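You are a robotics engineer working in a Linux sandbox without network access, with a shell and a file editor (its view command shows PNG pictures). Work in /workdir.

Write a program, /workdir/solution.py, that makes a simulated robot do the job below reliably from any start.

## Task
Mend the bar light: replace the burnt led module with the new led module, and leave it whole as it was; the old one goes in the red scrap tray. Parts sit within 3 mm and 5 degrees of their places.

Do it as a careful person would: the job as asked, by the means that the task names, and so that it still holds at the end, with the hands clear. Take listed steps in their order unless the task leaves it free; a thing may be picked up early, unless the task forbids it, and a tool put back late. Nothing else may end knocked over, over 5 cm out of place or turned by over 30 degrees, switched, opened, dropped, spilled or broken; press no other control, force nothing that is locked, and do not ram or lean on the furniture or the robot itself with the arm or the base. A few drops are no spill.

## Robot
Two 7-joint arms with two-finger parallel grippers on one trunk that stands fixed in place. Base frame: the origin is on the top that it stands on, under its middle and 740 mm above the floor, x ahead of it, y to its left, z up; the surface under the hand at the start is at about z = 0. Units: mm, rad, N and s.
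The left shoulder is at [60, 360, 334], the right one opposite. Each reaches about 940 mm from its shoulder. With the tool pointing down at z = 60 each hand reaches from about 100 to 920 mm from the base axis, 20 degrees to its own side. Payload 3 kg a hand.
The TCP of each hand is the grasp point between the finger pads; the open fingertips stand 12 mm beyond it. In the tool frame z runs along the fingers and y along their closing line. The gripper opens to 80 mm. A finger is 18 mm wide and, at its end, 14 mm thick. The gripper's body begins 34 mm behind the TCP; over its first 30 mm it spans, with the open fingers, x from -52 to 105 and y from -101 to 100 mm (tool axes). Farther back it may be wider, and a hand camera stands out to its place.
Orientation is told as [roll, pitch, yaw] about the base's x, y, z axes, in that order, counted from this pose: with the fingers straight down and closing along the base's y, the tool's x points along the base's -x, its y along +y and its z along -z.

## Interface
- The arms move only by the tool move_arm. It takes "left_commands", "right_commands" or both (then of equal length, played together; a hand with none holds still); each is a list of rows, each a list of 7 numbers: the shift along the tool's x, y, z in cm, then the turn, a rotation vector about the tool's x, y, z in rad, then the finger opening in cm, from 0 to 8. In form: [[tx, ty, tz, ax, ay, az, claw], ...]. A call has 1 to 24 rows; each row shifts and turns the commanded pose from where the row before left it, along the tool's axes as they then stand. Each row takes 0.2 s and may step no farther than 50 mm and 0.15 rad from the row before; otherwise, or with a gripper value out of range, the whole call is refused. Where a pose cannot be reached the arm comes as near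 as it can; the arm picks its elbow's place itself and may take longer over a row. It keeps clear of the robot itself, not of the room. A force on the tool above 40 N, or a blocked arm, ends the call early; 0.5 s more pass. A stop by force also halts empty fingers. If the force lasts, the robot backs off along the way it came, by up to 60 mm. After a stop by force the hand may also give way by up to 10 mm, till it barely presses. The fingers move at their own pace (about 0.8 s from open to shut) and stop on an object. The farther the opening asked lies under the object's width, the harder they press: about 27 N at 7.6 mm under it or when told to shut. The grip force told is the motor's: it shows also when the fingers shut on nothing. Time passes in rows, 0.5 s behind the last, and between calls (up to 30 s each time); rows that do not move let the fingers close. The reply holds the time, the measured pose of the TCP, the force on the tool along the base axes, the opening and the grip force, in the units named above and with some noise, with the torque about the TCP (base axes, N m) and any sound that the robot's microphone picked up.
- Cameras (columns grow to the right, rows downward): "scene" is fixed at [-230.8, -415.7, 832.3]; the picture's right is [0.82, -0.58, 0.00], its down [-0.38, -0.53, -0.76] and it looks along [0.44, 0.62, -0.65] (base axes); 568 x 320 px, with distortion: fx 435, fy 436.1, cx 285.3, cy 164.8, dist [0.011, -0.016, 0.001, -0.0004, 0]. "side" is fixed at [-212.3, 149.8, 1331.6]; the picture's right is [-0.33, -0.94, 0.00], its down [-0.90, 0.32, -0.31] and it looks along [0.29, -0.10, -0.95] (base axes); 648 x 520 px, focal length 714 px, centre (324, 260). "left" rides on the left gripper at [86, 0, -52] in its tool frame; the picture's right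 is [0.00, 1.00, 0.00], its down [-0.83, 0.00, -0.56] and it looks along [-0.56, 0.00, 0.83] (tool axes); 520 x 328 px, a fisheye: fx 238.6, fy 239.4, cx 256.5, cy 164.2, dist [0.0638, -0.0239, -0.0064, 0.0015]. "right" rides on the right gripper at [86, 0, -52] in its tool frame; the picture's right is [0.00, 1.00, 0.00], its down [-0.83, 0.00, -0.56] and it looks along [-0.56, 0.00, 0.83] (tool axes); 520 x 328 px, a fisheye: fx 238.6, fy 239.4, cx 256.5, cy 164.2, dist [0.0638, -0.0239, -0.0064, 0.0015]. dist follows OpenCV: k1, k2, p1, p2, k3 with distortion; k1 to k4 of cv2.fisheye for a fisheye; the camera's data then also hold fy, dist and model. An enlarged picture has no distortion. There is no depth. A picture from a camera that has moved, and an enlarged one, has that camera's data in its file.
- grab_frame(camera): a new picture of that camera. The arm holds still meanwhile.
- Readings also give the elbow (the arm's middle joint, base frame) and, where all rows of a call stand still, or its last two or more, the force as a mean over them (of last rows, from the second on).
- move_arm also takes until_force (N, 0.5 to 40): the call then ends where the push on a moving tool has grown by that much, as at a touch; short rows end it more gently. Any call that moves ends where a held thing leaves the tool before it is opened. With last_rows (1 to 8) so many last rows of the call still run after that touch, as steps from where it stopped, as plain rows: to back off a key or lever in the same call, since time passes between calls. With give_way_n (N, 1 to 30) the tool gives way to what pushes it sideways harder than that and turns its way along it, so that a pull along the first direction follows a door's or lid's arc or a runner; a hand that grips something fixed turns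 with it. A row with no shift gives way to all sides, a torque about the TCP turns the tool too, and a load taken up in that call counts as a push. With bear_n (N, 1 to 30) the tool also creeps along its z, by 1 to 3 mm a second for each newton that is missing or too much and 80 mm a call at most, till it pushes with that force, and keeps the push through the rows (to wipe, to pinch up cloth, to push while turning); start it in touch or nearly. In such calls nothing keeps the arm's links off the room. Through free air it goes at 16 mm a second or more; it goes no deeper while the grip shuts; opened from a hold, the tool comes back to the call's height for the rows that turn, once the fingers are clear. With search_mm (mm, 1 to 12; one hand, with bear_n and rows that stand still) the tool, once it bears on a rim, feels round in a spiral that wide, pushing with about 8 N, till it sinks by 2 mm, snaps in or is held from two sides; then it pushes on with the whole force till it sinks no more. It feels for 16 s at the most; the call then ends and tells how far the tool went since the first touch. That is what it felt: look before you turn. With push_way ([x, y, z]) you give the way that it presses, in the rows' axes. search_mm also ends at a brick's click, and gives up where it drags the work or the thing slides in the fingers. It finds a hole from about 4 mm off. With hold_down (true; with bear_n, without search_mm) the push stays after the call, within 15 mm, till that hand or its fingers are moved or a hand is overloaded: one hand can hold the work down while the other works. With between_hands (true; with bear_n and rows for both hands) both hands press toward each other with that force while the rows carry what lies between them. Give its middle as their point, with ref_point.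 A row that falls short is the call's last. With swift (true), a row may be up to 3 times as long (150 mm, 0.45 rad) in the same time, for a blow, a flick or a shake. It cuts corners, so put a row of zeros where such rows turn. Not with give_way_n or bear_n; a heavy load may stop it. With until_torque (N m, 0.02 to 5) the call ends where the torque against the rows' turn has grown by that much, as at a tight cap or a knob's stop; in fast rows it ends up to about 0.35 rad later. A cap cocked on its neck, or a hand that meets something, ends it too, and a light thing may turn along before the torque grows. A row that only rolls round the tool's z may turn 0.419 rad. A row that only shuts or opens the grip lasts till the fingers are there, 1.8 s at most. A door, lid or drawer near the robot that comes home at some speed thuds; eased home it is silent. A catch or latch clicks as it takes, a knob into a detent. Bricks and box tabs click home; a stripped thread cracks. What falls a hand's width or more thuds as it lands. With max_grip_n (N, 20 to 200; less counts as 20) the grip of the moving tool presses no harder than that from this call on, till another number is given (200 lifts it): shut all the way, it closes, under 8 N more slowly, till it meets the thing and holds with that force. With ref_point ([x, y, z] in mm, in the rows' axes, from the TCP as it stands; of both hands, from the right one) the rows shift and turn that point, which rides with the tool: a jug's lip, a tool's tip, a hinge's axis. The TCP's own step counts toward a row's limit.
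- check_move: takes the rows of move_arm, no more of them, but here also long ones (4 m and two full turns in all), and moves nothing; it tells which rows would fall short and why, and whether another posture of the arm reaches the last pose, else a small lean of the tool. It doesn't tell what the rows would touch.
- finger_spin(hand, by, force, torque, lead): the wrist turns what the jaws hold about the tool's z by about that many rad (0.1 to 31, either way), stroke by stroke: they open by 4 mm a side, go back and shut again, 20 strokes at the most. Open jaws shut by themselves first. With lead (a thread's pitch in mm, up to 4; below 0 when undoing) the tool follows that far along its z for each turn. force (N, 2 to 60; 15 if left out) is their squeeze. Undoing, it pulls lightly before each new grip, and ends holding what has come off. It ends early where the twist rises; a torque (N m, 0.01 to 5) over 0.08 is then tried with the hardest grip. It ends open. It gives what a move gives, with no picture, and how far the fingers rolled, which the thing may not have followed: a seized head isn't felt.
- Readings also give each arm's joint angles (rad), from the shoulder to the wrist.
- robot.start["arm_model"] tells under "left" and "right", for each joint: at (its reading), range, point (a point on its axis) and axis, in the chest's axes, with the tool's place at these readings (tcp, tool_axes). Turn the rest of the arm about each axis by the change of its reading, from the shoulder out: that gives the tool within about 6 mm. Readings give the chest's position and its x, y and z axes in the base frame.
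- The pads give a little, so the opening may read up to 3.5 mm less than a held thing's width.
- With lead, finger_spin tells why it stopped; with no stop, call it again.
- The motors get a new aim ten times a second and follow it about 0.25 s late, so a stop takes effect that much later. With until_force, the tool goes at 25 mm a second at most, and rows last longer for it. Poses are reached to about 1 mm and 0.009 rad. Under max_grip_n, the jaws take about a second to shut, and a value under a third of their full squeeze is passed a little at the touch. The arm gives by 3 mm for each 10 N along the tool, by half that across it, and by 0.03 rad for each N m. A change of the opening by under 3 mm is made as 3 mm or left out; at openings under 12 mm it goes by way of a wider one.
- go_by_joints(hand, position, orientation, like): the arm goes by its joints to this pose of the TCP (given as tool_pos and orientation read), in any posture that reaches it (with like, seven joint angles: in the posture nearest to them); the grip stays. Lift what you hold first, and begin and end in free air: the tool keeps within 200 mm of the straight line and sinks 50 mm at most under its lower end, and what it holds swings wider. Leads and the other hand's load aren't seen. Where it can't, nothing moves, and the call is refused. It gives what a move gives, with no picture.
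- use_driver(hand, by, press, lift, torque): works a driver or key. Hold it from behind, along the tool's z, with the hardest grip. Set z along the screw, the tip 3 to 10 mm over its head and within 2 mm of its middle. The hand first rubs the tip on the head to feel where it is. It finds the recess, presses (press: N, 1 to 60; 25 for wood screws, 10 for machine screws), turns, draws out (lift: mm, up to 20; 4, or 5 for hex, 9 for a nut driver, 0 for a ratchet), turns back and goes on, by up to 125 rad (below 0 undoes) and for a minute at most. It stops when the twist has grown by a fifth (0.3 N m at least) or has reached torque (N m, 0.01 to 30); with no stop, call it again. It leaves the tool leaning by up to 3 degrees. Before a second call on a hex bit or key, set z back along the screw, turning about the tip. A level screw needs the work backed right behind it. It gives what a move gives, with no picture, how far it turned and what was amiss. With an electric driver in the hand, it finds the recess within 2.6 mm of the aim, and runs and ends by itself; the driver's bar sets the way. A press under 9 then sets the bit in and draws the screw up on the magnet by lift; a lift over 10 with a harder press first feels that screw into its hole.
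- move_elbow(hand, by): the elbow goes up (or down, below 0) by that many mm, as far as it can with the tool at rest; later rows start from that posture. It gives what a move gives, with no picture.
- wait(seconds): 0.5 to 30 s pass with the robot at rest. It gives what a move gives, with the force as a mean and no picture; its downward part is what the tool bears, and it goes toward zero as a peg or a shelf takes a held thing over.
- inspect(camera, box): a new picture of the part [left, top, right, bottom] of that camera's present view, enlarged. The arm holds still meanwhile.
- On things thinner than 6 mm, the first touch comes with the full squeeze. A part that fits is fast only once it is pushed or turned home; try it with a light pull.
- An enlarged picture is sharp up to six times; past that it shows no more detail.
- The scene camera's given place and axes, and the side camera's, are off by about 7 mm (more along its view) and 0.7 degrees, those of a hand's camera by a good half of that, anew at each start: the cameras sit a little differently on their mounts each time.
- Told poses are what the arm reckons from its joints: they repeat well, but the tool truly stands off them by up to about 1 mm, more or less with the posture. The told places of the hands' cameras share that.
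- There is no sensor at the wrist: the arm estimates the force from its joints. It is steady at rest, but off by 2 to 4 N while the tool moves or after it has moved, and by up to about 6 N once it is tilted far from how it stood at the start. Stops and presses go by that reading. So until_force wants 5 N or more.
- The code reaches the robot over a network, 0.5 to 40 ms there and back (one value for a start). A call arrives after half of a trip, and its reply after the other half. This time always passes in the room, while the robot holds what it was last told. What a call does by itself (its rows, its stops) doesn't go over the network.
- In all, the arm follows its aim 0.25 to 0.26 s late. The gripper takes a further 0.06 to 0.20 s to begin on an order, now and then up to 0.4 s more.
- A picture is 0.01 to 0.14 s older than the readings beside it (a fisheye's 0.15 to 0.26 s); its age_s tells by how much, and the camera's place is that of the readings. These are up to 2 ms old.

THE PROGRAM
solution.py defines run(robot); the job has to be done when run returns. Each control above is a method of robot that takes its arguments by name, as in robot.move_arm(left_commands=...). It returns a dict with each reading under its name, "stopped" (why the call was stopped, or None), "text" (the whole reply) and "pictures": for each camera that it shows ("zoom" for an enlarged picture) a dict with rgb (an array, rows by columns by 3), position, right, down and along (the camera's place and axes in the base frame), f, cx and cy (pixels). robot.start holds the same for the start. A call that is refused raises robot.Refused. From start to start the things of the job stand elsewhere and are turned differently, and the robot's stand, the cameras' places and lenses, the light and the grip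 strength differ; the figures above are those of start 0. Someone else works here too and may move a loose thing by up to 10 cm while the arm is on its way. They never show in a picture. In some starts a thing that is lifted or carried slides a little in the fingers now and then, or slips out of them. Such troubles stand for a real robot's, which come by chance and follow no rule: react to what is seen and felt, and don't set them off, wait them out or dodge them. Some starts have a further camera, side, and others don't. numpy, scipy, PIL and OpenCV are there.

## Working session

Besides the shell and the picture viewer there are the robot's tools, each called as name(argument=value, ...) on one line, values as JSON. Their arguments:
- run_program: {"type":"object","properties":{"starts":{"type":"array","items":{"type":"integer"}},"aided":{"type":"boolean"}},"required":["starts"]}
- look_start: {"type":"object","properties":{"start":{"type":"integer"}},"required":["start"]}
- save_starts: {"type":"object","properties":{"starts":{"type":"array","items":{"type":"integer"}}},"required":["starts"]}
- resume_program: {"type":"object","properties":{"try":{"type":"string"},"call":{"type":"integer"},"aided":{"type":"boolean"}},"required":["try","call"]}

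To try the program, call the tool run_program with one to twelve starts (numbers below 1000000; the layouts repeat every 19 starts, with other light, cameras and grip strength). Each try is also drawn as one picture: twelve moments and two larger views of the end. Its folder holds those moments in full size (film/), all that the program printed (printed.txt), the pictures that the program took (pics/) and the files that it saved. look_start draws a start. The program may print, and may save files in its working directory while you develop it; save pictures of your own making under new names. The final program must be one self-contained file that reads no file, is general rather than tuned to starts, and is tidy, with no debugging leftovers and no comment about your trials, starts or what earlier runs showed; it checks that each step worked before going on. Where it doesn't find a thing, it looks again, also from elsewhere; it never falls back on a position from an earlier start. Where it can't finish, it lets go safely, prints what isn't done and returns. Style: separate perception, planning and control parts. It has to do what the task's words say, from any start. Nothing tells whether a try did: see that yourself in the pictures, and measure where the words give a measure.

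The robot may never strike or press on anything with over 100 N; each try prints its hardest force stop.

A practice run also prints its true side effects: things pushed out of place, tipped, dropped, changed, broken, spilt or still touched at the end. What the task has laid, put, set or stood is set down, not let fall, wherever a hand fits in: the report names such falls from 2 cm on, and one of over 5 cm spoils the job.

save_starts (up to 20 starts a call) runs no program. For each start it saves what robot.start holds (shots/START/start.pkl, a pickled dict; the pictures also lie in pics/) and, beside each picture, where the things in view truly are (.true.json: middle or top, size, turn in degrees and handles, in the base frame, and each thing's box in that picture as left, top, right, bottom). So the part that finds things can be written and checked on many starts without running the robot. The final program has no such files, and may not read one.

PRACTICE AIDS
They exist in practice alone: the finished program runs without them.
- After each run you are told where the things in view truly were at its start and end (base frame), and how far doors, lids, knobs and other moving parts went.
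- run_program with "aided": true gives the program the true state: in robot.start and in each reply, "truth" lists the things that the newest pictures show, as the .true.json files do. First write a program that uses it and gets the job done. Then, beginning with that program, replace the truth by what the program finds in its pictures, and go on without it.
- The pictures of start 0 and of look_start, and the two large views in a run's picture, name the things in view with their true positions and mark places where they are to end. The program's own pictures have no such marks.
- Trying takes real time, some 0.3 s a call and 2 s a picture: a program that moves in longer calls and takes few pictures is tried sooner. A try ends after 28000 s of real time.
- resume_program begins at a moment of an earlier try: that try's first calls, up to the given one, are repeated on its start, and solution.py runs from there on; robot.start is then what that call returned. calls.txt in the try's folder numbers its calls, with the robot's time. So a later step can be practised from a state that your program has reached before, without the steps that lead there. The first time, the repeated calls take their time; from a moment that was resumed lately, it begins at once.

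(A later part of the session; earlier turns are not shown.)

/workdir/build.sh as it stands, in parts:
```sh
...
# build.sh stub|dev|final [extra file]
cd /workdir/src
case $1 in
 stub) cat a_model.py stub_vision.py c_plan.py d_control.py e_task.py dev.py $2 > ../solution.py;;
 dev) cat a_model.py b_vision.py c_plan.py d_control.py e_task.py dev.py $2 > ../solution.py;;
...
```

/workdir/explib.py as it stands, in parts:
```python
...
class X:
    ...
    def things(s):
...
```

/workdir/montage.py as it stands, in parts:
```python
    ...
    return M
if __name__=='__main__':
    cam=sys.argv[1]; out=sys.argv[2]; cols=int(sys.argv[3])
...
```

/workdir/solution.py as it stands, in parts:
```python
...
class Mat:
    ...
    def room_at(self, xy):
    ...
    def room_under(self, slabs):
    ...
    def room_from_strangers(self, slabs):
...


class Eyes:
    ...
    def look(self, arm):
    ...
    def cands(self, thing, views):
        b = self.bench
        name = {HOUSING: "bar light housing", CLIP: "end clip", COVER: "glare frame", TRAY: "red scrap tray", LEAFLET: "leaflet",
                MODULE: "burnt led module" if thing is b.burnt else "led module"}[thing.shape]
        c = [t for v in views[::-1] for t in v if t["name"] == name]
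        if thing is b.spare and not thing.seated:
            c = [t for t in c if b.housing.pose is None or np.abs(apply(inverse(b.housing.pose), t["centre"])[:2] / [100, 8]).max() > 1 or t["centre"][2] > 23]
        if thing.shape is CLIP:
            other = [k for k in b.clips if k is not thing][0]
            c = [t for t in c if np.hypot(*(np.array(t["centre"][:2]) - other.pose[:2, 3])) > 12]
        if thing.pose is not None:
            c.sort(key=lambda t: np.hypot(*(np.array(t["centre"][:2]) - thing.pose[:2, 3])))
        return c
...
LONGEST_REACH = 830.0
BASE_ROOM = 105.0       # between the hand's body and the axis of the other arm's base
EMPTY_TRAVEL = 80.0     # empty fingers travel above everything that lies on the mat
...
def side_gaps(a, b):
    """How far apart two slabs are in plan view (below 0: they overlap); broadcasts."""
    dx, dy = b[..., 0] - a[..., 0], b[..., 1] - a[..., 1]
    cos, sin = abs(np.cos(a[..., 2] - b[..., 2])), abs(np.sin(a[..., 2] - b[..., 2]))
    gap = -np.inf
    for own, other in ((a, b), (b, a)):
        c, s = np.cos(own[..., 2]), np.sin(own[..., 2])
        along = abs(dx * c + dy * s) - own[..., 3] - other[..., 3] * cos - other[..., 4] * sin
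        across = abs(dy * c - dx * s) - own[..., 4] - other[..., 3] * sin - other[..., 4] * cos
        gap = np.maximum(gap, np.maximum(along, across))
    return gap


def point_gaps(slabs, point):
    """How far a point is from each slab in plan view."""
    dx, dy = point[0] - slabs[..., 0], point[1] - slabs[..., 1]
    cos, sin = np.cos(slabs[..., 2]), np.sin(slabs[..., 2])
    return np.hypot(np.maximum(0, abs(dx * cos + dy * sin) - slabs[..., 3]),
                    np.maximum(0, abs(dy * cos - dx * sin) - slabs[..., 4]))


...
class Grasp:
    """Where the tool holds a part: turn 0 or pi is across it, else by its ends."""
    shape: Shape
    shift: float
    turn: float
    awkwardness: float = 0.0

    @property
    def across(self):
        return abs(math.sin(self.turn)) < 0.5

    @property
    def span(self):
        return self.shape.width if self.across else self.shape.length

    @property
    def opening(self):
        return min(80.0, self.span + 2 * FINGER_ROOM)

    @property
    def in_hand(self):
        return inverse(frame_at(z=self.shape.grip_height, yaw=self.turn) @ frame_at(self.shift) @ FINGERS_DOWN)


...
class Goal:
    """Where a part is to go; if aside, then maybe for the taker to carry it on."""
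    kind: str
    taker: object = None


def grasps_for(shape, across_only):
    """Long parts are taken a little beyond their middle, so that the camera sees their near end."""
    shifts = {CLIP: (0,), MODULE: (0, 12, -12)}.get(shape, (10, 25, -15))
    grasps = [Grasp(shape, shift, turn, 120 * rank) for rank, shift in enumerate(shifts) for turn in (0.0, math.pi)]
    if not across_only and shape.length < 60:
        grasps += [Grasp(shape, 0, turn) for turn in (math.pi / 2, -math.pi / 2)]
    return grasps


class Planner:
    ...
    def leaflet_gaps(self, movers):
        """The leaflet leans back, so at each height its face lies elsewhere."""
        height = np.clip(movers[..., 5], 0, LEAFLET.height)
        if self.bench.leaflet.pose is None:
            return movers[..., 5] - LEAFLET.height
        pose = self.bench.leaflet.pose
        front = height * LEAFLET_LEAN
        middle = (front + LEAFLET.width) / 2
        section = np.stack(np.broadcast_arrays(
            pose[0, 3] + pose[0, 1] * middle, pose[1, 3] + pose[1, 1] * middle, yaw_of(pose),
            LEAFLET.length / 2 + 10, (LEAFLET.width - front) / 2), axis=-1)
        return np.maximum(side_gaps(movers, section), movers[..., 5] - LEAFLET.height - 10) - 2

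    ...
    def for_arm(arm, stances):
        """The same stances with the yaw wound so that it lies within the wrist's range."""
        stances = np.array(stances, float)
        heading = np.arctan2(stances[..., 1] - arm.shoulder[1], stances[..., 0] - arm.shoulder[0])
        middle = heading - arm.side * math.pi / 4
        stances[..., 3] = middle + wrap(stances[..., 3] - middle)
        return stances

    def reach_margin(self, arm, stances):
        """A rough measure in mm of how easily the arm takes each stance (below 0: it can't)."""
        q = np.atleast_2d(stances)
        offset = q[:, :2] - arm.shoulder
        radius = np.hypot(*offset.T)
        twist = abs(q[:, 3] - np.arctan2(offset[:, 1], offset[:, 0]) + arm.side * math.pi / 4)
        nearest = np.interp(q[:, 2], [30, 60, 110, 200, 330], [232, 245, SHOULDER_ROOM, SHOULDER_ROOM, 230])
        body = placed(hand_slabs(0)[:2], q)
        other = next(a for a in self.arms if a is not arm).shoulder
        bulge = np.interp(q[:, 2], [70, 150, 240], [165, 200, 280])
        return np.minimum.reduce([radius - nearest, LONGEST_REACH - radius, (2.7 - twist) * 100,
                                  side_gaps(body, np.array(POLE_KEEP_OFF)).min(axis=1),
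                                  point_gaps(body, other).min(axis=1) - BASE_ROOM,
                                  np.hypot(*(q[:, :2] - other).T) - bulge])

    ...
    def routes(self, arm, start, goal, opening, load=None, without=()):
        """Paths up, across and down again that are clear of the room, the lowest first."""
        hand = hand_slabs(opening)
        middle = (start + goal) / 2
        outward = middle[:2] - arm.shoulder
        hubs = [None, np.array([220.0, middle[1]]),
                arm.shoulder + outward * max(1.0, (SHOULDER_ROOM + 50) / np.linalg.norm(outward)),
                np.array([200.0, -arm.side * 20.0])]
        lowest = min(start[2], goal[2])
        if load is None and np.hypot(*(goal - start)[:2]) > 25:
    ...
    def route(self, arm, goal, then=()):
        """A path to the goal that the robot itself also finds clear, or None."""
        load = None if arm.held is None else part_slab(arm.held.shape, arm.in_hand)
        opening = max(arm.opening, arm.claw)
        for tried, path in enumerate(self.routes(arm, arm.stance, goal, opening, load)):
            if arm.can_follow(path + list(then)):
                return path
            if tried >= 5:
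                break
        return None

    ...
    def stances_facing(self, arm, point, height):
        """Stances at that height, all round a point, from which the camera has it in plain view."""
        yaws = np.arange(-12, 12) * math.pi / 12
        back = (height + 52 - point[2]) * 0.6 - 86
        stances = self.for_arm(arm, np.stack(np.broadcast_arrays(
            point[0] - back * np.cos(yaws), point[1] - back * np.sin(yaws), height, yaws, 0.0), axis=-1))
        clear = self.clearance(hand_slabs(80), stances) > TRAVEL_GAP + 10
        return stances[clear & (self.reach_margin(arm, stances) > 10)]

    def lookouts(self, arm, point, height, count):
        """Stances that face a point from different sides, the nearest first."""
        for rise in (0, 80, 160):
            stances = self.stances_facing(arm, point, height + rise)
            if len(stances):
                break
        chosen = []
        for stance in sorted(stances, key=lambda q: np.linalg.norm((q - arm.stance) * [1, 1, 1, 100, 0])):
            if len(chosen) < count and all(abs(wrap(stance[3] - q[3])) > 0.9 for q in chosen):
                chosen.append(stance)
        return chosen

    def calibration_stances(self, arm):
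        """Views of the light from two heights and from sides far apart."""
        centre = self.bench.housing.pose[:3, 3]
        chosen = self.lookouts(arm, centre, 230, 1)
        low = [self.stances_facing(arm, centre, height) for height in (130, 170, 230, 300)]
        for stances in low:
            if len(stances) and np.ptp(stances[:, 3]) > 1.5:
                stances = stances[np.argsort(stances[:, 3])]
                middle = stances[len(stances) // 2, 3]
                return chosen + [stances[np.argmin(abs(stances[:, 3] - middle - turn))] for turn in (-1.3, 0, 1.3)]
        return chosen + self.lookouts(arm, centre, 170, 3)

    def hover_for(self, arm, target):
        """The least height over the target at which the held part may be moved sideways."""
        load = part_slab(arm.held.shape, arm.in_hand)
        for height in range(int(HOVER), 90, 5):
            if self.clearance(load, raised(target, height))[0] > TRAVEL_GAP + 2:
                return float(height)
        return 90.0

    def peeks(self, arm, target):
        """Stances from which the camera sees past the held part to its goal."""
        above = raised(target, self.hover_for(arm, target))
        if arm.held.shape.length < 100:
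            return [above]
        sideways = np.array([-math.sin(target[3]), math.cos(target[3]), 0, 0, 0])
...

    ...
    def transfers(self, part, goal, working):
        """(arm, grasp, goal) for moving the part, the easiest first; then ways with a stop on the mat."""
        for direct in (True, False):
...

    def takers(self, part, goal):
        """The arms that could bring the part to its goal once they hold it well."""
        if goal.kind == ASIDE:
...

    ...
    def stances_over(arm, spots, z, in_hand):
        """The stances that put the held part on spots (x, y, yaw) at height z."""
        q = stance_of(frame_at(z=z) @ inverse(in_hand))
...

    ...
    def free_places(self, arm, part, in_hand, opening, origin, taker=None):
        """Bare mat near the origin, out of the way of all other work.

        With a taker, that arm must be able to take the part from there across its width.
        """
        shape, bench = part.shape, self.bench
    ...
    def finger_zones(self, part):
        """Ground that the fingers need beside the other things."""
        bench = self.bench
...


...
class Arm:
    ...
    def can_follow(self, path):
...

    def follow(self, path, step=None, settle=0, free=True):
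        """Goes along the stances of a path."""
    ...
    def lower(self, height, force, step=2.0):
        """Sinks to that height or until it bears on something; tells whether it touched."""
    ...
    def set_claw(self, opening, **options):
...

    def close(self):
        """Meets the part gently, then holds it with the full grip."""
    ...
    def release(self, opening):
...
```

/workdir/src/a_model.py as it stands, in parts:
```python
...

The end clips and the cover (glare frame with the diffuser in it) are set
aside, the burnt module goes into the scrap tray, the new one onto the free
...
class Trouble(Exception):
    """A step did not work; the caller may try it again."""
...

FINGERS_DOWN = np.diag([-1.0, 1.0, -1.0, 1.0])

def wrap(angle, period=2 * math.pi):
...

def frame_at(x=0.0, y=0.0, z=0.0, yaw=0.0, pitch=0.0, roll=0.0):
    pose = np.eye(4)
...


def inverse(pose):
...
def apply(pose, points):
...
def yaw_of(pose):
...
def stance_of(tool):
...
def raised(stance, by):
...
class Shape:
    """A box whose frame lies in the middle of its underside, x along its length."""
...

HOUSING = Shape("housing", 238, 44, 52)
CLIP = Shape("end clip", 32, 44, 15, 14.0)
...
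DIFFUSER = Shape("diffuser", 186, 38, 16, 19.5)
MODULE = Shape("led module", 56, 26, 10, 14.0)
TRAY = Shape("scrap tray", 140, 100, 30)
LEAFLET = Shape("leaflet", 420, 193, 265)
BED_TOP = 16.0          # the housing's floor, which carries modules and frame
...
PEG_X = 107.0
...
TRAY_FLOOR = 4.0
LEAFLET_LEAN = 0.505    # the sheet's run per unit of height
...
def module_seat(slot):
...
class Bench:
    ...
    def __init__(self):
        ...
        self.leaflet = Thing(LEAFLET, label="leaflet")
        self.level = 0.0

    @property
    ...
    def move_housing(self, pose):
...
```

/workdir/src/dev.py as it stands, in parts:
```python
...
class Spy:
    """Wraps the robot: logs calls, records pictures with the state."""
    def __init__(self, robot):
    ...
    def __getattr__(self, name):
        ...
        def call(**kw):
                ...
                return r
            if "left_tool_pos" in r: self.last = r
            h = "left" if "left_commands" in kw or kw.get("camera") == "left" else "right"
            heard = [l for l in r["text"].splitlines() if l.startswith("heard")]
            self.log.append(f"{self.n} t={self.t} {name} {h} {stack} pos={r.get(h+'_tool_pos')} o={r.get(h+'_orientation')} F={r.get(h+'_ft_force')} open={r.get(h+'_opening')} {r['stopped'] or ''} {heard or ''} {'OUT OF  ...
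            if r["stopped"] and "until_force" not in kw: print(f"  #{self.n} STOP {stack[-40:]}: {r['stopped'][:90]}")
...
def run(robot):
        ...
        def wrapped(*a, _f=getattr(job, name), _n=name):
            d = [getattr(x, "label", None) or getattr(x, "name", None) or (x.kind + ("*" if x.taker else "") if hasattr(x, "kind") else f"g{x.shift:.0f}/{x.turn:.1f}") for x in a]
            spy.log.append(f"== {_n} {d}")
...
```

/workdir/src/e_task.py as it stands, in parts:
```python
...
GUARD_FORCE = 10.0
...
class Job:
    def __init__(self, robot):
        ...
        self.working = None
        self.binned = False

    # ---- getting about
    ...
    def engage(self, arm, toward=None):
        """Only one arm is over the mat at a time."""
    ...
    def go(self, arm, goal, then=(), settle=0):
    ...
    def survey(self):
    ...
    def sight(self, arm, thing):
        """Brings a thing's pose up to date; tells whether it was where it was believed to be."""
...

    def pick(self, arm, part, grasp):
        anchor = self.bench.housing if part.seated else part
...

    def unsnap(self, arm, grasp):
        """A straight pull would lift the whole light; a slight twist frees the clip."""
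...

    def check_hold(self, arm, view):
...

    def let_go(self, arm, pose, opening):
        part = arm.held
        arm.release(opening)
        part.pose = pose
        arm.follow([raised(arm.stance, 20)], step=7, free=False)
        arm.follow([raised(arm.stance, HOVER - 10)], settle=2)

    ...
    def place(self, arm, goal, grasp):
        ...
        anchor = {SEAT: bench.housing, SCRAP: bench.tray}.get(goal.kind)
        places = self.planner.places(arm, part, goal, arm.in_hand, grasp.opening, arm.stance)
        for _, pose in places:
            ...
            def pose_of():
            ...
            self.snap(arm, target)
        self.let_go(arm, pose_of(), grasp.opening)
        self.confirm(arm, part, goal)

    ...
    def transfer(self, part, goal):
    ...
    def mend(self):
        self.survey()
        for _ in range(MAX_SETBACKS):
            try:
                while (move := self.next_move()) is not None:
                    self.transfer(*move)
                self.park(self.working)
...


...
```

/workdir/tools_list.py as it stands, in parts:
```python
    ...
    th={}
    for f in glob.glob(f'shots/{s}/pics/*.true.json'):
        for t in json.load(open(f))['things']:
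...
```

```bash
cd /workdir && cat > src/c_plan.py <<'EOF'


# ======================================================================
# Planning
# ======================================================================
# A slab is (x, y, yaw, half length, half width, z): z is the top of an
# obstacle, and the underside of something that the arm moves.

FINGER_ROOM = 8.0       # the play on each side of a part as the fingers come and go
TRAVEL_GAP = 8.0
WORK_GAP = 4.0
HOVER = 25.0
EMPTY_TRAVEL = 80.0     # empty fingers travel above everything that lies on the mat
LONGEST_DRAG = 38.0

SHOULDER_HEIGHT = 333.0
WRIST_HEIGHT = 207.0    # over the TCP
WRIST_OFFSET = 88.0
FOLDED_ARM = 215.0      # shoulder to wrist with the elbow bent all the way
STRETCHED_ARM = 715.0
BASE_ROOM = 100.0       # between the hand's body and the axis of the other arm's base
SHOULDER_ROOM = 192.0   # between the wrist and the other arm's shoulder
HAND_BODY = np.array([(0, 0, 0, 25, 101, 55), (-34, 0, 0, 86, 20, 55)], float)
POLE = (-25.0, 0.0, 0.0, 75.0, 48.0, 1000.0)
POLE_CORE = np.array([-40.0, 0.0, 0.0, 68.0, 30.0, 1000.0])

ASIDE, SEAT, SCRAP = "aside", "seat", "scrap"


@dataclass
class Goal:
    """Where a part is to go; if aside, then maybe for the taker to carry it on."""
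    kind: str
    taker: object = None


def slab(pose, x, y, half_length, half_width, z):
    centre = apply(pose, [x, y, 0.0])
    return centre[0], centre[1], yaw_of(pose), half_length, half_width, pose[2, 3] + z


def outline(thing):
    return slab(thing.pose, 0, 0, thing.shape.length / 2, thing.shape.width / 2, thing.shape.height)


def side_gaps(a, b):
    """How far apart two slabs are in plan view (below 0: they overlap); broadcasts."""
    dx, dy = b[..., 0] - a[..., 0], b[..., 1] - a[..., 1]
    cos, sin = abs(np.cos(a[..., 2] - b[..., 2])), abs(np.sin(a[..., 2] - b[..., 2]))
    gap = -np.inf
    for own, other in ((a, b), (b, a)):
        c, s = np.cos(own[..., 2]), np.sin(own[..., 2])
        along = abs(dx * c + dy * s) - own[..., 3] - other[..., 3] * cos - other[..., 4] * sin
        across = abs(dy * c - dx * s) - own[..., 4] - other[..., 3] * sin - other[..., 4] * cos
        gap = np.maximum(gap, np.maximum(along, across))
    return gap


def point_gaps(slabs, point):
    """How far a point is from each slab in plan view."""
    dx, dy = point[0] - slabs[..., 0], point[1] - slabs[..., 1]
    cos, sin = np.cos(slabs[..., 2]), np.sin(slabs[..., 2])
    return np.hypot(np.maximum(0, abs(dx * cos + dy * sin) - slabs[..., 3]),
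                    np.maximum(0, abs(dy * cos - dx * sin) - slabs[..., 4]))


def body_slabs():
    """The hand's body, camera and wrist in the upright frame, where the camera lies towards -x."""
    return np.array([(0, 0, 0, 34, 101, 34), (0, 0, 0, 52, 45, 34), (-78, 0, 0, 27, 45, 34),
                     (-20, 0, 0, 110, 75, 110)], float)


def finger_slabs(opening):
    return np.array([row for side in (1, -1) for row in (
        (0, side * (opening / 2 + 7), 0, 9, 7, -12), (0, side * (opening / 2 + 13), 0, 11, 13, 8))], float)


def hand_slabs(opening):
    return np.vstack([body_slabs(), finger_slabs(opening)])


def part_slab(shape, in_hand):
    """The held part as a slab that stays level when the tool leans as it did at the grip."""
    pose = FINGERS_DOWN @ in_hand
    level = frame_at(pitch=stance_of(inverse(in_hand))[4]) @ pose
    return np.array([slab(level, 0, 0, shape.length / 2, shape.width / 2, 0)])


def placed(slabs, stances, leaning=True):
    """Slabs that ride with the tool at each stance, in the base frame: stances x slabs x 6."""
    q = np.atleast_2d(stances)[:, None, :]
    cos, sin = np.cos(q[..., 3]), np.sin(q[..., 3])
    lean = q[..., 4] * leaning
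    x = slabs[:, 0] * np.cos(lean) + slabs[:, 5] * np.sin(lean)
    z = slabs[:, 5] * np.cos(lean) - slabs[:, 0] * np.sin(lean) - slabs[:, 3] * abs(np.sin(lean))
    return np.stack(np.broadcast_arrays(
        q[..., 0] + cos * x - sin * slabs[:, 1], q[..., 1] + sin * x + cos * slabs[:, 1],
        q[..., 3] + slabs[:, 2], slabs[:, 3], slabs[:, 4], q[..., 2] + z), axis=-1)


@dataclass
class Grasp:
    """Where the tool holds a part: turn 0 or pi is across it, else by its ends."""
    shape: Shape
    shift: float
    turn: float
    lean: float = 0.0
    awkwardness: float = 0.0

    @property
    def span(self):
        return self.shape.width if abs(math.sin(self.turn)) < 0.5 else self.shape.length

    @property
    def opening(self):
        return min(80.0, self.span + 2 * FINGER_ROOM)

    @property
    def hover(self):
        return max(HOVER, self.shape.height - self.shape.grip_height + 24)

    @property
    def in_hand(self):
        height = self.shape.grip_height + 7 * abs(self.lean)
        return inverse(frame_at(z=height, yaw=self.turn) @ frame_at(self.shift, pitch=self.lean) @ FINGERS_DOWN)


def grasps_for(shape, by_ends=False):
    """Long parts are taken a little beyond their middle, so that the camera sees their near end."""
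    shifts = {CLIP: (0,), MODULE: (0, -12, 12), HOUSING: (PEG_X, -PEG_X)}.get(shape, (10, 25, -15))
    leans = (0.0, -0.15, -0.3) if shape in (CLIP, MODULE) else (0.0,)
    grasps = [Grasp(shape, shift, turn, lean, 100 * rank - 800 * lean)
              for lean in leans for rank, shift in enumerate(shifts) for turn in (0.0, math.pi)]
    if by_ends and shape.length < 60:
        grasps += [Grasp(shape, 0, turn, 0.0, 50) for turn in (math.pi / 2, -math.pi / 2)]
    return grasps


class Planner:
    """Chooses views, grasps, places to set things down, and paths."""

    def __init__(self, bench, mat, arms):
        self.bench, self.mat, self.arms = bench, mat, arms

    # ---- obstacles

    def obstacles(self, without=()):
        bench, slabs = self.bench, []
        if bench.housing.pose is not None and bench.housing not in without:
            pose = bench.housing.pose
            slabs.append(slab(pose, 0, 0, HOUSING.length / 2, HOUSING.width / 2, BED_TOP + MODULE.height))
            slabs += [slab(pose, end * PEG_X, 0, 12, HOUSING.width / 2, HOUSING.height) for end in (1, -1)]
        if bench.tray.pose is not None:
            half_length, half_width = TRAY.length / 2, TRAY.width / 2
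            for side in (1, -1):
                slabs.append(slab(bench.tray.pose, side * (half_length - 3), 0, 3, half_width, TRAY.height))
                slabs.append(slab(bench.tray.pose, 0, side * (half_width - 3), half_length, 3, TRAY.height))
        carried = [arm.held for arm in self.arms]
        for thing in (*bench.parts, bench.rest):
            hidden = thing.seated and bench.housing in without
            if thing.pose is not None and not hidden and thing not in without and thing not in carried:
                slabs.append(outline(thing))
        return np.array(slabs, float).reshape(-1, 6)

    def robot_slabs(self):
        return np.array([POLE] + [(arm.shoulder[0] - 35, arm.shoulder[1], 0, 120, 100, 1000) for arm in self.arms])

    def leaflet_gaps(self, movers):
        """The leaflet leans back, so at each height its face lies elsewhere."""
        height = np.clip(movers[..., 5], 0, LEAFLET.height)
        if self.bench.leaflet.pose is None:
            return movers[..., 5] - LEAFLET.height
        pose = self.bench.leaflet.pose
        front = height * LEAFLET_LEAN
        middle = (front + LEAFLET.width) / 2
        section = np.stack(np.broadcast_arrays(
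            pose[0, 3] + pose[0, 1] * middle, pose[1, 3] + pose[1, 1] * middle, yaw_of(pose),
            LEAFLET.length / 2 + 10, (LEAFLET.width - front) / 2), axis=-1)
        return np.maximum(side_gaps(movers, section), movers[..., 5] - LEAFLET.height - 10) - 2

    def gaps(self, movers, fixed):
        gaps = self.leaflet_gaps(movers)
        if len(fixed):
            a = movers[:, :, None, :]
            gaps = np.minimum(gaps, np.maximum(side_gaps(a, fixed), a[..., 5] - fixed[:, 5]).min(axis=2))
        return gaps.min(axis=1)

    def hand_room(self, slabs, stances, without=()):
        """The least gap between these slabs of the hand and the room, for each stance."""
        return self.gaps(placed(slabs, stances), self.obstacles(without))

    def load_room(self, load, stances, without=()):
        """The same for a carried part, of which the robot knows nothing."""
        return self.gaps(placed(load, stances, leaning=False), np.vstack([self.obstacles(without), self.robot_slabs()]))

    # ---- reach

    @staticmethod
    def for_arm(arm, stances):
        """The same stances with the yaw wound so that it lies within the wrist's range."""
        stances = np.array(stances, float)
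        heading = np.arctan2(stances[..., 1] - arm.shoulder[1], stances[..., 0] - arm.shoulder[0])
        middle = heading - arm.side * math.pi / 4
        stances[..., 3] = middle + wrap(stances[..., 3] - middle)
        return stances

    def other_base(self, arm):
        return next(other for other in self.arms if other is not arm).shoulder

    def reach_margin(self, arm, stances):
        """A rough measure in mm of how easily the arm takes each stance (below 0: it can't)."""
        q = np.atleast_2d(stances)
        wrist = q[:, :2] + WRIST_HEIGHT * np.sin(q[:, 4:]) * np.stack([np.cos(q[:, 3]), np.sin(q[:, 3])], axis=-1)
        rise = q[:, 2] + WRIST_HEIGHT * np.cos(q[:, 4]) - SHOULDER_HEIGHT
        offset, other = wrist - arm.shoulder, self.other_base(arm)
        length = np.hypot(np.hypot(*offset.T) - WRIST_OFFSET, rise)
        twist = abs(q[:, 3] - np.arctan2(offset[:, 1], offset[:, 0]) + arm.side * math.pi / 4)
        neighbour = np.hypot(np.hypot(*(wrist - other).T), np.minimum(0, rise)) - np.clip(rise, 0, 80)
        body = placed(HAND_BODY, q)
        return np.minimum.reduce([length - FOLDED_ARM, STRETCHED_ARM - length, (2.7 - twist) * 100,
                                  neighbour - SHOULDER_ROOM, point_gaps(body, other).min(axis=1) - BASE_ROOM,
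                                  side_gaps(body, POLE_CORE).min(axis=1)])

    # ---- paths

    def hubs(self, arm, start, goal):
        """Points to go round by where the straight way is barred."""
        middle = (start + goal)[:2] / 2
        outward = middle - arm.shoulder
        hubs = [np.array([220.0, middle[1]]), arm.shoulder + outward * max(1.0, 340 / np.linalg.norm(outward))]
        for end in (start, goal):
            away = end[:2] - self.other_base(arm)
            if np.linalg.norm(away) < 280:
                hubs.insert(0, end[:2] + away * (290 / np.linalg.norm(away) - 1))
        return hubs + [np.array([210.0, -arm.side * 20.0])]

    def routes(self, arm, start, goal, opening, load=None):
        """Paths up, across and down again that are clear of the room, the lowest first."""
        hand = hand_slabs(opening)
        heights = min(start[2], goal[2]) + np.array([0, 10, 20, 35, 55, 90, 140, 200, 280])
        heights = list(heights[heights <= max(start[2], goal[2], 400)])
        if load is None and np.hypot(*(goal - start)[:2]) > 25:
            heights.sort(key=lambda height: (height < EMPTY_TRAVEL, abs(height - EMPTY_TRAVEL)))
        least_reach = min(0.0, self.reach_margin(arm, [start, goal]).min() - 1)
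        for height in heights:
            first, last = raised(start, max(0, height - start[2])), raised(goal, max(0, height - goal[2]))
            detours = [[np.array([*hub, height, *(first + share * (last - first))[3:]])]
                       for hub in self.hubs(arm, start, goal) for share in (0.5, 0.0, 1.0)]
            for detour in [[]] + detours:
                across = [first, *detour, last]
                swept = np.vstack([np.linspace(a, b, 2 + int(np.linalg.norm((b - a) * [1, 1, 1, 110, 110]) / 8))
                                   for a, b in zip(across, across[1:])])
                if (self.reach_margin(arm, swept).min() >= least_reach
                        and self.hand_room(hand, swept).min() >= TRAVEL_GAP - 4
                        and (load is None or self.load_room(load, swept).min() >= TRAVEL_GAP)):
                    yield across + [goal]
                    break

    def route(self, arm, goal, then=()):
        """A path to the goal that the robot itself also finds clear, or None."""
        load = None if arm.held is None else part_slab(arm.held.shape, arm.in_hand)
        for tried, path in enumerate(self.routes(arm, arm.stance, goal, max(arm.opening, arm.claw), load)):
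            if arm.can_follow(path + list(then)):
                return path
            if tried >= 2:
                break
        return None

    # ---- where to look from

    def survey_stances(self, arm):
        spots = [(330, 330, 2.1), (230, 60, 1.6), (300, -150, 1.7), (380, 420, 1.6), (300, 0, 2.6), (200, -60, 0.3)]
        return [self.for_arm(arm, [x, arm.side * y, 300, -arm.side * yaw, 0]) for x, y, yaw in spots]

    def stances_facing(self, arm, point, height):
        """Stances at that height, all round a point, from which the camera has it in plain view."""
        yaws = np.arange(-12, 12) * math.pi / 12
        for slope in (0.6, 0.85, 1.1):
            back = (height + 52 - point[2]) * slope - 86
            stances = self.for_arm(arm, np.stack(np.broadcast_arrays(
                point[0] - back * np.cos(yaws), point[1] - back * np.sin(yaws), height, yaws, 0.0), axis=-1))
            stances = stances[(self.hand_room(hand_slabs(80), stances) > TRAVEL_GAP + 10)
                              & (self.reach_margin(arm, stances) > 10)]
            if len(stances):
                break
        return stances

    def lookouts(self, arm, point, height, count):
        """Stances that face a point from different sides, the nearest first."""
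        for rise in (0, 80, 160):
            stances = self.stances_facing(arm, point, height + rise)
            if len(stances):
                break
        chosen = []
        for stance in sorted(stances, key=lambda q: np.linalg.norm((q - arm.stance) * [1, 1, 1, 100, 0])):
            if len(chosen) < count and all(abs(wrap(stance[3] - q[3])) > 0.9 for q in chosen):
                chosen.append(stance)
        return chosen

    def calibration_stances(self, arm):
        """Views of the light from two heights and from sides far apart."""
        centre = self.bench.housing.pose[:3, 3]
        chosen = self.lookouts(arm, centre, 230, 1)
        for height in (130, 170, 230, 300):
            stances = self.stances_facing(arm, centre, height)
            if len(stances) and np.ptp(stances[:, 3]) > 1.5:
                middle = (stances[:, 3].min() + stances[:, 3].max()) / 2
                return chosen + [stances[np.argmin(abs(stances[:, 3] - middle - turn))] for turn in (-1.3, 0, 1.3)]
        return chosen + self.lookouts(arm, centre, 170, 3)

    def hover_for(self, arm, target):
        """The least height over the target at which the held part may be moved sideways."""
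        load = part_slab(arm.held.shape, arm.in_hand)
        for height in range(int(HOVER), 90, 3):
            if self.load_room(load, raised(target, height))[0] > TRAVEL_GAP + 2:
                return float(height)
        return 90.0

    def peeks(self, arm, target):
        """Stances from which the camera sees past the held part to its goal."""
        above = raised(target, self.hover_for(arm, target))
        if arm.held.shape.length < 100:
            return [above]
        sideways = np.array([-math.sin(target[3]), math.cos(target[3]), 0, 0, 0])
        stances = np.array([above + sideways * offset for offset in (55, -55, 40, -40)])
        margin = np.minimum(self.reach_margin(arm, stances), self.hand_room(hand_slabs(44), stances) - TRAVEL_GAP)
        return [stances[i] for i in np.argsort(-np.minimum(margin, 10), kind="stable") if margin[i] > 0] + [above]

    # ---- grasps

    def stance_for(self, arm, pose, in_hand):
        return self.for_arm(arm, stance_of(pose @ inverse(in_hand)))

    def stances_over(self, arm, spots, z, in_hand):
        """The stances that put the held part on spots (x, y, yaw) at height z."""
        q = stance_of(frame_at(z=z) @ inverse(in_hand))
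        cos, sin = np.cos(spots[:, 2]), np.sin(spots[:, 2])
        return self.for_arm(arm, np.stack(np.broadcast_arrays(
            spots[:, 0] + cos * q[0] - sin * q[1], spots[:, 1] + sin * q[0] + cos * q[1],
            q[2], spots[:, 2] + q[3], q[4]), axis=-1))

    def work_margin(self, arm, stances, grasp, part, support=None):
        """How comfortably the open hand fits round the part at each stance and above it (below 0: not at all)."""
        stances = np.atleast_2d(stances)
        return np.minimum.reduce([self.hand_room(body_slabs(), stances, [part]) - WORK_GAP,
                                  self.hand_room(finger_slabs(grasp.opening), stances, [part, support]) - WORK_GAP,
                                  self.reach_margin(arm, stances),
                                  self.reach_margin(arm, raised(stances, grasp.hover + 5))])

    @staticmethod
    def stance_cost(arm, stances, margin):
        heading = np.arctan2(stances[..., 1] - arm.shoulder[1], stances[..., 0] - arm.shoulder[0])
        return (4 * np.maximum(0, 25 - margin) + 30 * np.maximum(0, 6 - margin)
                + 40 * np.maximum(0, abs(stances[..., 3] - heading) - 1.2))

    def transfers(self, part, goal, working):
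        """(arm, grasp, goal) for moving the part, the easiest first; then ways with a stop on the mat."""
        support = self.bench.housing if part.seated else self.bench.rest
        for direct in (True, False):
            ways = []
            for arm in self.arms:
                for grasp in grasps_for(part.shape, by_ends=not direct and not part.seated):
                    origin = self.stance_for(arm, part.pose, grasp.in_hand)
                    margin = self.work_margin(arm, origin, grasp, part, support)[0]
                    if margin > 0:
                        cost = self.stance_cost(arm, origin, margin) + grasp.awkwardness + 100 * (arm is not working)
                        ways.append((cost, arm, grasp, origin))
            stages = [goal] if direct else [Goal(ASIDE, taker) for taker in self.takers(part, goal)]
            plans = []
            for cost, arm, grasp, origin in sorted(ways, key=lambda way: way[0]):
                if len(plans) >= 4 and cost > min(plan[0] for plan in plans):
                    break
                for stage in stages:
                    places = self.places(arm, part, stage, grasp, grasp.in_hand, origin)
                    if places:
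                        plans.append((cost + places[0][0], arm, grasp, stage))
            for _, arm, grasp, stage in sorted(plans, key=lambda plan: plan[0])[:4]:
                yield arm, grasp, stage

    def takers(self, part, goal):
        """The arms that could bring the part to its goal once they hold it well."""
        if goal.kind == ASIDE:
            return []
        return [arm for arm in self.arms
                if any(self.places(arm, part, goal, grasp, grasp.in_hand, None) for grasp in grasps_for(part.shape))]

    # ---- places

    def places(self, arm, part, goal, grasp, in_hand, origin):
        """(cost, pose) of the best ways to set the part down at its goal."""
        if goal.kind == SEAT:
            return self.seat_places(arm, part, grasp, in_hand)
        if goal.kind == SCRAP:
            return self.tray_places(arm, part, grasp, in_hand)
        return self.free_places(arm, part, grasp, in_hand, origin, goal.taker)

    def seat_places(self, arm, part, grasp, in_hand):
        places = []
        for turn in (0.0,) if part.shape is CLIP else (0.0, math.pi):
            pose = self.bench.housing.pose @ part.seat @ frame_at(yaw=turn)
            stance = self.stance_for(arm, pose, in_hand)
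            margin = self.work_margin(arm, stance, grasp, part, self.bench.housing)[0]
            if margin > -2:
                places.append((self.stance_cost(arm, stance, margin), pose))
        return sorted(places, key=lambda place: place[0])

    @staticmethod
    def best_places(spots, z, cost, count=3):
        places = []
        for i in np.argsort(cost):
            if len(places) == count or not np.isfinite(cost[i]):
                break
            if all(np.hypot(*(spots[i, :2] - pose[:2, 3])) + 60 * abs(wrap(spots[i, 2] - yaw_of(pose))) > 35
                   for _, pose in places):
                places.append((cost[i], frame_at(spots[i, 0], spots[i, 1], z, spots[i, 2])))
        return places

    def tray_places(self, arm, part, grasp, in_hand):
        tray = self.bench.tray.pose
        grid = np.array([(x, y, 0) for x in range(-40, 41, 8) for y in range(-24, 25, 4)], float)
        spots = np.array([(*point[:2], yaw_of(tray) + turn) for point in apply(tray, grid)
                          for turn in np.arange(-6, 6) * math.pi / 6])
        z = tray[2, 3] + TRAY_FLOOR
        stances = self.stances_over(arm, spots, z, in_hand)
        margin = np.minimum(self.work_margin(arm, stances, grasp, part),
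                            self.load_room(part_slab(part.shape, in_hand), stances, [part]) - WORK_GAP)
        margin = np.minimum(margin, self.reach_margin(arm, raised(stances, TRAY.height + 10)))
        cost = self.stance_cost(arm, stances, margin) + np.hypot(*(spots[:, :2] - tray[:2, 3]).T)
        return self.best_places(spots, z, np.where(margin > 2, cost, np.inf))

    def free_places(self, arm, part, grasp, in_hand, origin, taker=None):
        """Bare mat near the origin, out of the way of all other work.

        With a taker, that arm must be able to take the part from there across its width.
        """
        shape = part.shape
        spots = np.stack(np.meshgrid(np.arange(30, 400, 12.0), np.arange(-420, 421, 12.0),
                                     np.arange(-12, 12) * math.pi / 12), axis=-1).reshape(-1, 3)
        spots = spots[self.mat.room_at(spots[:, :2]) > shape.width / 2 + 10]
        stances = self.stances_over(arm, spots, 0.0, in_hand)
        load = part_slab(shape, in_hand)
        keep = self.reach_margin(arm, raised(stances, 70)) > 12
        keep[keep] = side_gaps(placed(load, stances[keep], False), self.finger_zones(part)).min(axis=1) > 0
        low = np.vstack([load, finger_slabs(grasp.opening)[::2]])
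        keep[keep] = self.mat.room_under(placed(low, stances[keep], False)).min(axis=1) > 8
        spots, stances = spots[keep], stances[keep]
        if not len(spots):
            return []
        margin = np.minimum.reduce([
            self.work_margin(arm, stances, grasp, None if part.seated else part) - 4,
            self.load_room(load, stances, [part]) - 14,
            side_gaps(placed(load, stances, False), self.finger_zones(part)).min(axis=1) + 6,
            self.mat.room_from_strangers(placed(body_slabs()[:3], stances)).min(axis=1)])
        if taker is not None:
            margin = np.minimum(margin, np.maximum.reduce([
                self.work_margin(taker, self.stances_over(taker, spots, 0.0, plain.in_hand), plain, part) - 8
                for plain in grasps_for(shape)[:2]]))
        cost = (self.stance_cost(arm, stances, margin) + 0.6 * np.hypot(*(stances[:, :2] - origin[:2]).T)
                + 30 * abs(stances[:, 3] - origin[3]))
        return self.best_places(spots, 0.0, np.where(margin > 0, cost, np.inf))

    def finger_zones(self, part):
        """Ground that the fingers need beside the other things."""
        bench = self.bench
        zones = [slab(bench.housing.pose, 0, 0, HOUSING.length / 2 + 10, HOUSING.width / 2 + 28, 0), outline(bench.tray)]
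        for other in bench.parts:
            if other is not part and not other.seated and other.pose is not None:
                ends = 30 if other is bench.spare else 8
                zones.append(slab(other.pose, 0, 0, other.shape.length / 2 + ends, other.shape.width / 2 + 32, 0))
        return np.array(zones)

    # ---- making room round the light

    def light_margins(self, shifts):
        """For each shift of the housing, how well the worst of its seats can be reached."""
        bench = self.bench
        seats = [(part.shape, part.seat) for part in (*bench.clips, bench.cover)]
        if not bench.spare.seated:
            slots = [module_seat(slot) for slot in (-1, 0, 1)] if bench.spare.seat is None else [bench.spare.seat]
            seats += [(MODULE, seat) for seat in slots]
        worst = np.inf
        for shape, seat in seats:
            best = -np.inf
            for arm in self.arms:
                for grasp in grasps_for(shape):
                    if grasp.lean == 0 or shape is CLIP:
                        stances = self.stance_for(arm, bench.housing.pose @ seat, grasp.in_hand) + shifts
                        best = np.maximum(best, np.minimum.reduce([
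                            self.hand_room(hand_slabs(grasp.opening), stances, [bench.housing]) - WORK_GAP,
                            self.reach_margin(arm, stances), self.reach_margin(arm, raised(stances, grasp.hover + 5))]))
            worst = np.minimum(worst, best)
        return worst

    def better_shift(self, wanted, home):
        """None if all seats are reached well enough, else the least shift of the housing that helps."""
        housing = self.bench.housing
        now = self.light_margins(np.zeros((1, 5)))[0]
        if now >= wanted:
            return None
        steps = np.arange(-60, 61, 4.0)
        shifts = np.array([(x, y, 0, 0, 0) for x in steps for y in steps])
        shifts = shifts[np.hypot(*(housing.pose[:2, 3] + shifts[:, :2] - home[:2, 3]).T) <= LONGEST_DRAG]
        slid = self.load_room(np.array([outline(housing)]) * [1, 1, 1, 1, 1, 0], shifts, [housing])
        shifts = shifts[slid > TRAVEL_GAP]
        if not len(shifts):
            return None
        margins = np.minimum(self.light_margins(shifts), wanted + 8)
        best = np.argmax(margins - 0.1 * np.hypot(*shifts[:, :2].T))
        return shifts[best] if margins[best] > now + 3 else None

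    def drags(self, shift):
        """(arm, grasp) for sliding the housing by one of its ends, the easiest first."""
        housing, ways = self.bench.housing, []
        for arm in self.arms:
            for grasp in grasps_for(HOUSING):
                stance = self.stance_for(arm, housing.pose, grasp.in_hand)
                margin = self.work_margin(arm, [stance, stance + shift], grasp, housing).min()
                if margin > 0:
                    ways.append((self.stance_cost(arm, stance, margin), arm, grasp))
        return [way[1:] for way in sorted(ways, key=lambda way: way[0])]
EOF
python3 - <<'EOF'
p='/workdir/src/a_model.py'; s=open(p).read()
s=s.replace('Shape("housing", 238, 44, 52)','Shape("housing", 238, 44, 52, 45.0)').replace("        self.level = 0.0\n","")
open(p,'w').write(s)
p='/workdir/src/e_task.py'; s=open(p).read()
old=s[s.index("    def pick(self"):s.index("    def unsnap(")]
s=s.replace(old,'''    def grip(self, arm, part, grasp):
        """Closes the fingers on the part, by a last look from just above it."""
        anchor = self.bench.housing if part.seated else part
        target = self.planner.stance_for(arm, part.pose, grasp.in_hand)
        self.engage(arm, target)
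        if abs(arm.claw - grasp.opening) > 1:
            arm.follow([raised(arm.stance, max(0.0, EMPTY_TRAVEL - 20 - arm.stance[2]))])
            arm.set_claw(grasp.opening)
        self.go(arm, raised(target, grasp.hover), then=[target], settle=2)
        if not self.sight(arm, anchor):
            raise Trouble(f"the {anchor.label} lies elsewhere")
        target = self.planner.stance_for(arm, part.pose, grasp.in_hand)
        arm.follow([raised(target, grasp.hover - 4)], settle=1)
        if arm.lower(target[2], GUARD_FORCE) and arm.stance[2] > target[2] + 1.5:
            raise Trouble(f"the fingers met something above the {part.label}")
        arm.close()
        if abs(arm.opening - grasp.span + 1) > 3:
            arm.set_claw(grasp.opening)
            raise Trouble(f"the fingers did not close on the {part.label}")
        return target

    def pick(self, arm, part, grasp):
        target = self.grip(arm, part, grasp)
        arm.held, arm.in_hand = part, grasp.in_hand
        if part.seated and part.shape is CLIP:
            self.unsnap(arm, grasp)
        part.seated = False
        arm.follow([raised(target, 14)], step=3.5, free=False)
        arm.follow([raised(target, self.planner.hover_for(arm, target))], step=10, settle=2)
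        self.check_hold(arm, self.eyes.look(arm))

    def make_room(self):
        """Slides the light a little if it stands too near the robot for the hands to get at all of it."""
        housing = self.bench.housing
        shift = self.planner.better_shift(self.comfort, self.home)
        if shift is None:
            return
        print("shift", shift[:2])
        for arm, grasp in self.planner.drags(shift):
            try:
                target = self.grip(arm, housing, grasp)
            except Unreachable:
                continue
            try:
                arm.follow([target + shift], step=3.0, free=False)
            finally:
                arm.set_claw(grasp.opening)
                self.bench.move_housing(arm.tool @ grasp.in_hand)
            arm.follow([raised(arm.stance, grasp.hover + 5)], step=8, settle=2)
            self.sight(arm, housing)
            return

''')
s=s.replace('''        arm.follow([raised(arm.stance, 20)], step=7, free=False)
        arm.follow([raised(arm.stance, HOVER - 10)], settle=2)''','''        arm.follow([raised(arm.stance, grasp.hover)], step=7, settle=2)''')
s=s.replace("def let_go(self, arm, pose, opening):","def let_go(self, arm, pose, grasp):").replace("arm.release(opening)","arm.release(grasp.opening)")
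s=s.replace("self.let_go(arm, pose_of(), grasp.opening)","self.let_go(arm, pose_of(), grasp)")
s=s.replace("arm.in_hand, grasp.opening, arm.stance)","grasp, arm.in_hand, arm.stance)")
s=s.replace('''                    self.transfer(*move)''','''                    self.make_room()
                    self.transfer(*move)''')
s=s.replace('''        self.survey()
''','''        self.survey()
        self.home = self.bench.housing.pose
''').replace("        self.binned = False\n","        self.home = None\n        self.comfort = 4.0\n")
open(p,'w').write(s)
p='/workdir/src/dev.py'; s=open(p).read()
s=s.replace('''f"g{x.shift:.0f}/{x.turn:.1f}"''','''f"g{x.shift:.0f}/{x.turn:.1f}/{x.lean}"''')
open(p,'w').write(s)
EOF
cat > fake.py <<'EOF'
"""Offline kinematic stand-in for the robot: checks planner logic on saved or random layouts."""
import sys, json, glob, pickle, math, time, numpy as np
from scipy.spatial.transform import Rotation as Rot
src=''.join(open(f'/workdir/src/{f}.py').read() for f in ('a_model','stub_vision','c_plan','d_control','e_task','dev'))
G={}; exec(compile(src,'solution.py','exec'),G); globals().update({k:G[k] for k in ('frame_at','FINGERS_DOWN','inverse','apply','yaw_of')})
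def layout(s):
    th={}
    for f in glob.glob(f'shots/{s}/pics/*.true.json'):
        for t in json.load(open(f))['things']: th[t['name']]=t
    H=th['bar light housing']; sc=th['scrap']; m=th['led module']; L=th['leaflet']
    return dict(H=(*H['centre'][:2],H['yaw']),T=(*sc.get('top',sc.get('centre'))[:2],sc['yaw']),M=(*m['centre'][:2],m['yaw']),L=(*L['centre'][:2],L['yaw']))
class Fake:
    class Refused(Exception): pass
    def __init__(s,seed,lay,slot):
        s.start=pickle.load(open(f'shots/{seed}/start.pkl','rb')); s.start.pop('pictures')
        P=lambda k,z=0: frame_at(lay[k][0],lay[k][1],z,math.radians(lay[k][2]))
        H=P('H')
        s.th=[['bar light housing',H,(238,44,52)],['glare frame',H@frame_at(z=16),(186,44,18)],['end clip',H@frame_at(103,0,44),(32,44,15)],['end clip',H@frame_at(-103,0,44),(32,44,15)],
              ['burnt led module',H@frame_at(60*slot,0,16),(56,26,10)],['led module',P('M',12),(56,26,10)],['red scrap tray',P('T'),(140,100,30)],['leaflet',P('L'),(420,193,265)]]
        s.tool={h:frame_at(*s.start[h+'_tool_pos'])@FINGERS_DOWN for h in('left','right')}; s.open={'left':80,'right':80}; s.held={'left':[],'right':[]}; s.t=0
    def reply(s,text=''):
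        r=dict(t=round(s.t,1),stopped=None,text=text)
        for h,T in s.tool.items():
            r[h+'_tool_pos']=np.round(T[:3,3],1).tolist(); r[h+'_orientation']=np.round(Rot.from_matrix((T@FINGERS_DOWN)[:3,:3]).as_euler('xyz'),4).tolist(); r[h+'_opening']=s.open[h]; r[h+'_ft_force']=[0,0,0]
        return r
    def check_move(s,**k): return dict(text='ok')
    def move_arm(s,left_commands=None,right_commands=None,**k):
        h='left' if left_commands else 'right'
        for r in left_commands or right_commands:
            assert np.linalg.norm(r[:3])<=5 and np.linalg.norm(r[3:6])<=0.15, r
            D=np.eye(4); D[:3,3]=np.array(r[:3])*10; D[:3,:3]=Rot.from_rotvec(r[3:6]).as_matrix(); s.tool[h]=s.tool[h]@D; s.t+=.2
            if r[6]==0 and not s.held[h]:
                T=s.tool[h]; H=s.th[0]
                c=[t for t in s.th[1:6] if (abs(apply(inverse(t[1]),T[:3,3])-[0,0,15])<[t[2][0]/2,3,4]).all()]
                c=c[-1:] if c else [H]+[t for t in s.th[1:6] if abs(apply(inverse(H[1]),t[1][:3,3])[1])<3 and t[1][2,3]>14]
                s.held[h]=[(t,inverse(T)@t[1]) for t in c]; t=c[0]; s.open[h]=t[2][1] if abs(t[1][:3,1]@T[:3,1])>.7 else t[2][0]
            elif r[6]>0:
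                for t,_ in s.held[h]: t[1][2,3]=min((0,4,16,44),key=lambda z:abs(z-t[1][2,3]))
                s.held[h]=[]; s.open[h]=r[6]*10
            for t,ih in s.held[h]: t[1]=s.tool[h]@ih
        return s.reply('heard: pop snap')
    def grab_frame(s,camera):
        return dict(stopped=None,text='',pictures={},truth=[dict(name=n,centre=np.round(apply(P,[0,0,z[2]/2]),2).tolist(),size=z,yaw=math.degrees(yaw_of(P)),tilt=0) for n,P,z in s.th])
if __name__=='__main__':
    import os
    for a in sys.argv[1:]:
        seed,slot=map(int,(a+':0').split(':')[:2]); lay=layout(seed); f=Fake(seed,lay,slot); print('=====',a,lay)
        os.chdir('/tmp'); G['run'](f); os.chdir('/workdir')
EOF
python3 fake.py 0 5 10 15 2>&1 | cut -c1-220
```

```text
===== 0 {'H': (241.0, 62.0, -73.0), 'T': (230.0, -290.0, -90.0), 'M': (218.0, 242.0, -71.0), 'L': (447.0, 95.0, -93.0)}
#45 pick left end clip g0/0.0/0.0; aside
#67 pick right end clip g0/0.0/0.0; aside
#95 pick right cover g10/3.1/0.0; setback: the fingers did not close on the cover
#104 pick right cover g10/3.1/0.0; setback: the fingers did not close on the cover
#113 pick right cover g10/3.1/0.0; setback: the fingers did not close on the cover
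#122 pick right cover g10/3.1/0.0; setback: the fingers did not close on the cover
#131 pick right cover g10/3.1/0.0; setback: the fingers did not close on the cover
#140 pick right cover g10/3.1/0.0; setback: the fingers did not close on the cover
Not finished: too many setbacks
calls 149 checks 30 failed 0 pics 0 t 126.4 real 4 cpu 4
===== 5 {'H': (209.0, -60.0, -83.0), 'T': (230.0, -290.0, -90.0), 'M': (240.0, 233.0, -51.0), 'L': (427.0, 25.0, -94.0)}
#45 pick left end clip g0/0.0/0.0; aside
#67 pick left end clip g0/3.1/0.0; aside
#87 pick right cover g10/3.1/0.0; setback: the fingers did not close on the cover
#104 pick right cover g10/3.1/0.0; setback: the fingers did not close on the cover
#113 pick right cover g10/3.1/0.0; setback: the fingers did not close on the cover
#122 pick right cover g10/3.1/0.0; setback: the fingers did not close on the cover
#131 pick right cover g10/3.1/0.0; setback: the fingers did not close on the cover
#140 pick right cover g10/3.1/0.0; setback: the fingers did not close on the cover
Not finished: too many setbacks
calls 149 checks 30 failed 0 pics 0 t 131.0 real 3 cpu 8
===== 10 {'H': (154.0, 13.0, -106.0), 'T': (230.0, -240.0, -90.0), 'M': (97.0, 228.0, -53.0), 'L': (486.0, 5.0, -92.0)}
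#46 pick left end clip g0/0.0/0.0; aside
#68 pick right end clip g0/0.0/0.0; aside
#96 pick right cover g10/3.1/0.0; setback: the fingers did not close on the cover
#105 pick right cover g10/3.1/0.0; setback: the fingers did not close on the cover
#114 pick right cover g10/3.1/0.0; setback: the fingers did not close on the cover
#123 pick right cover g10/3.1/0.0; setback: the fingers did not close on the cover
#132 pick right cover g10/3.1/0.0; setback: the fingers did not close on the cover
#141 pick right cover g10/3.1/0.0; setback: the fingers did not close on the cover
Not finished: too many setbacks
calls 150 checks 30 failed 0 pics 0 t 127.2 real 5 cpu 12
===== 15 {'H': (145.0, 143.0, -101.0), 'T': (185.0, -164.0, 123.0), 'M': (267.0, 173.0, -80.0), 'L': (417.0, 100.0, -88.0)}
shift [ 16. -24.]
#63 pick right end clip g0/3.1/0.0; aside
#83 pick right end clip g0/0.0/-0.15; aside
#103 pick right cover g10/3.1/0.0; setback: the fingers did not close on the cover
#112 pick right cover g10/3.1/0.0; setback: the fingers did not close on the cover
#121 pick right cover g10/3.1/0.0; setback: the fingers did not close on the cover
#130 pick right cover g10/3.1/0.0; setback: the fingers did not close on the cover
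#139 pick right cover g10/3.1/0.0; setback: the fingers did not close on the cover
#148 pick right cover g10/3.1/0.0; setback: the fingers did not close on the cover
Not finished: too many setbacks
calls 157 checks 30 failed 0 pics 0 t 140.4 real 3 cpu 16
```

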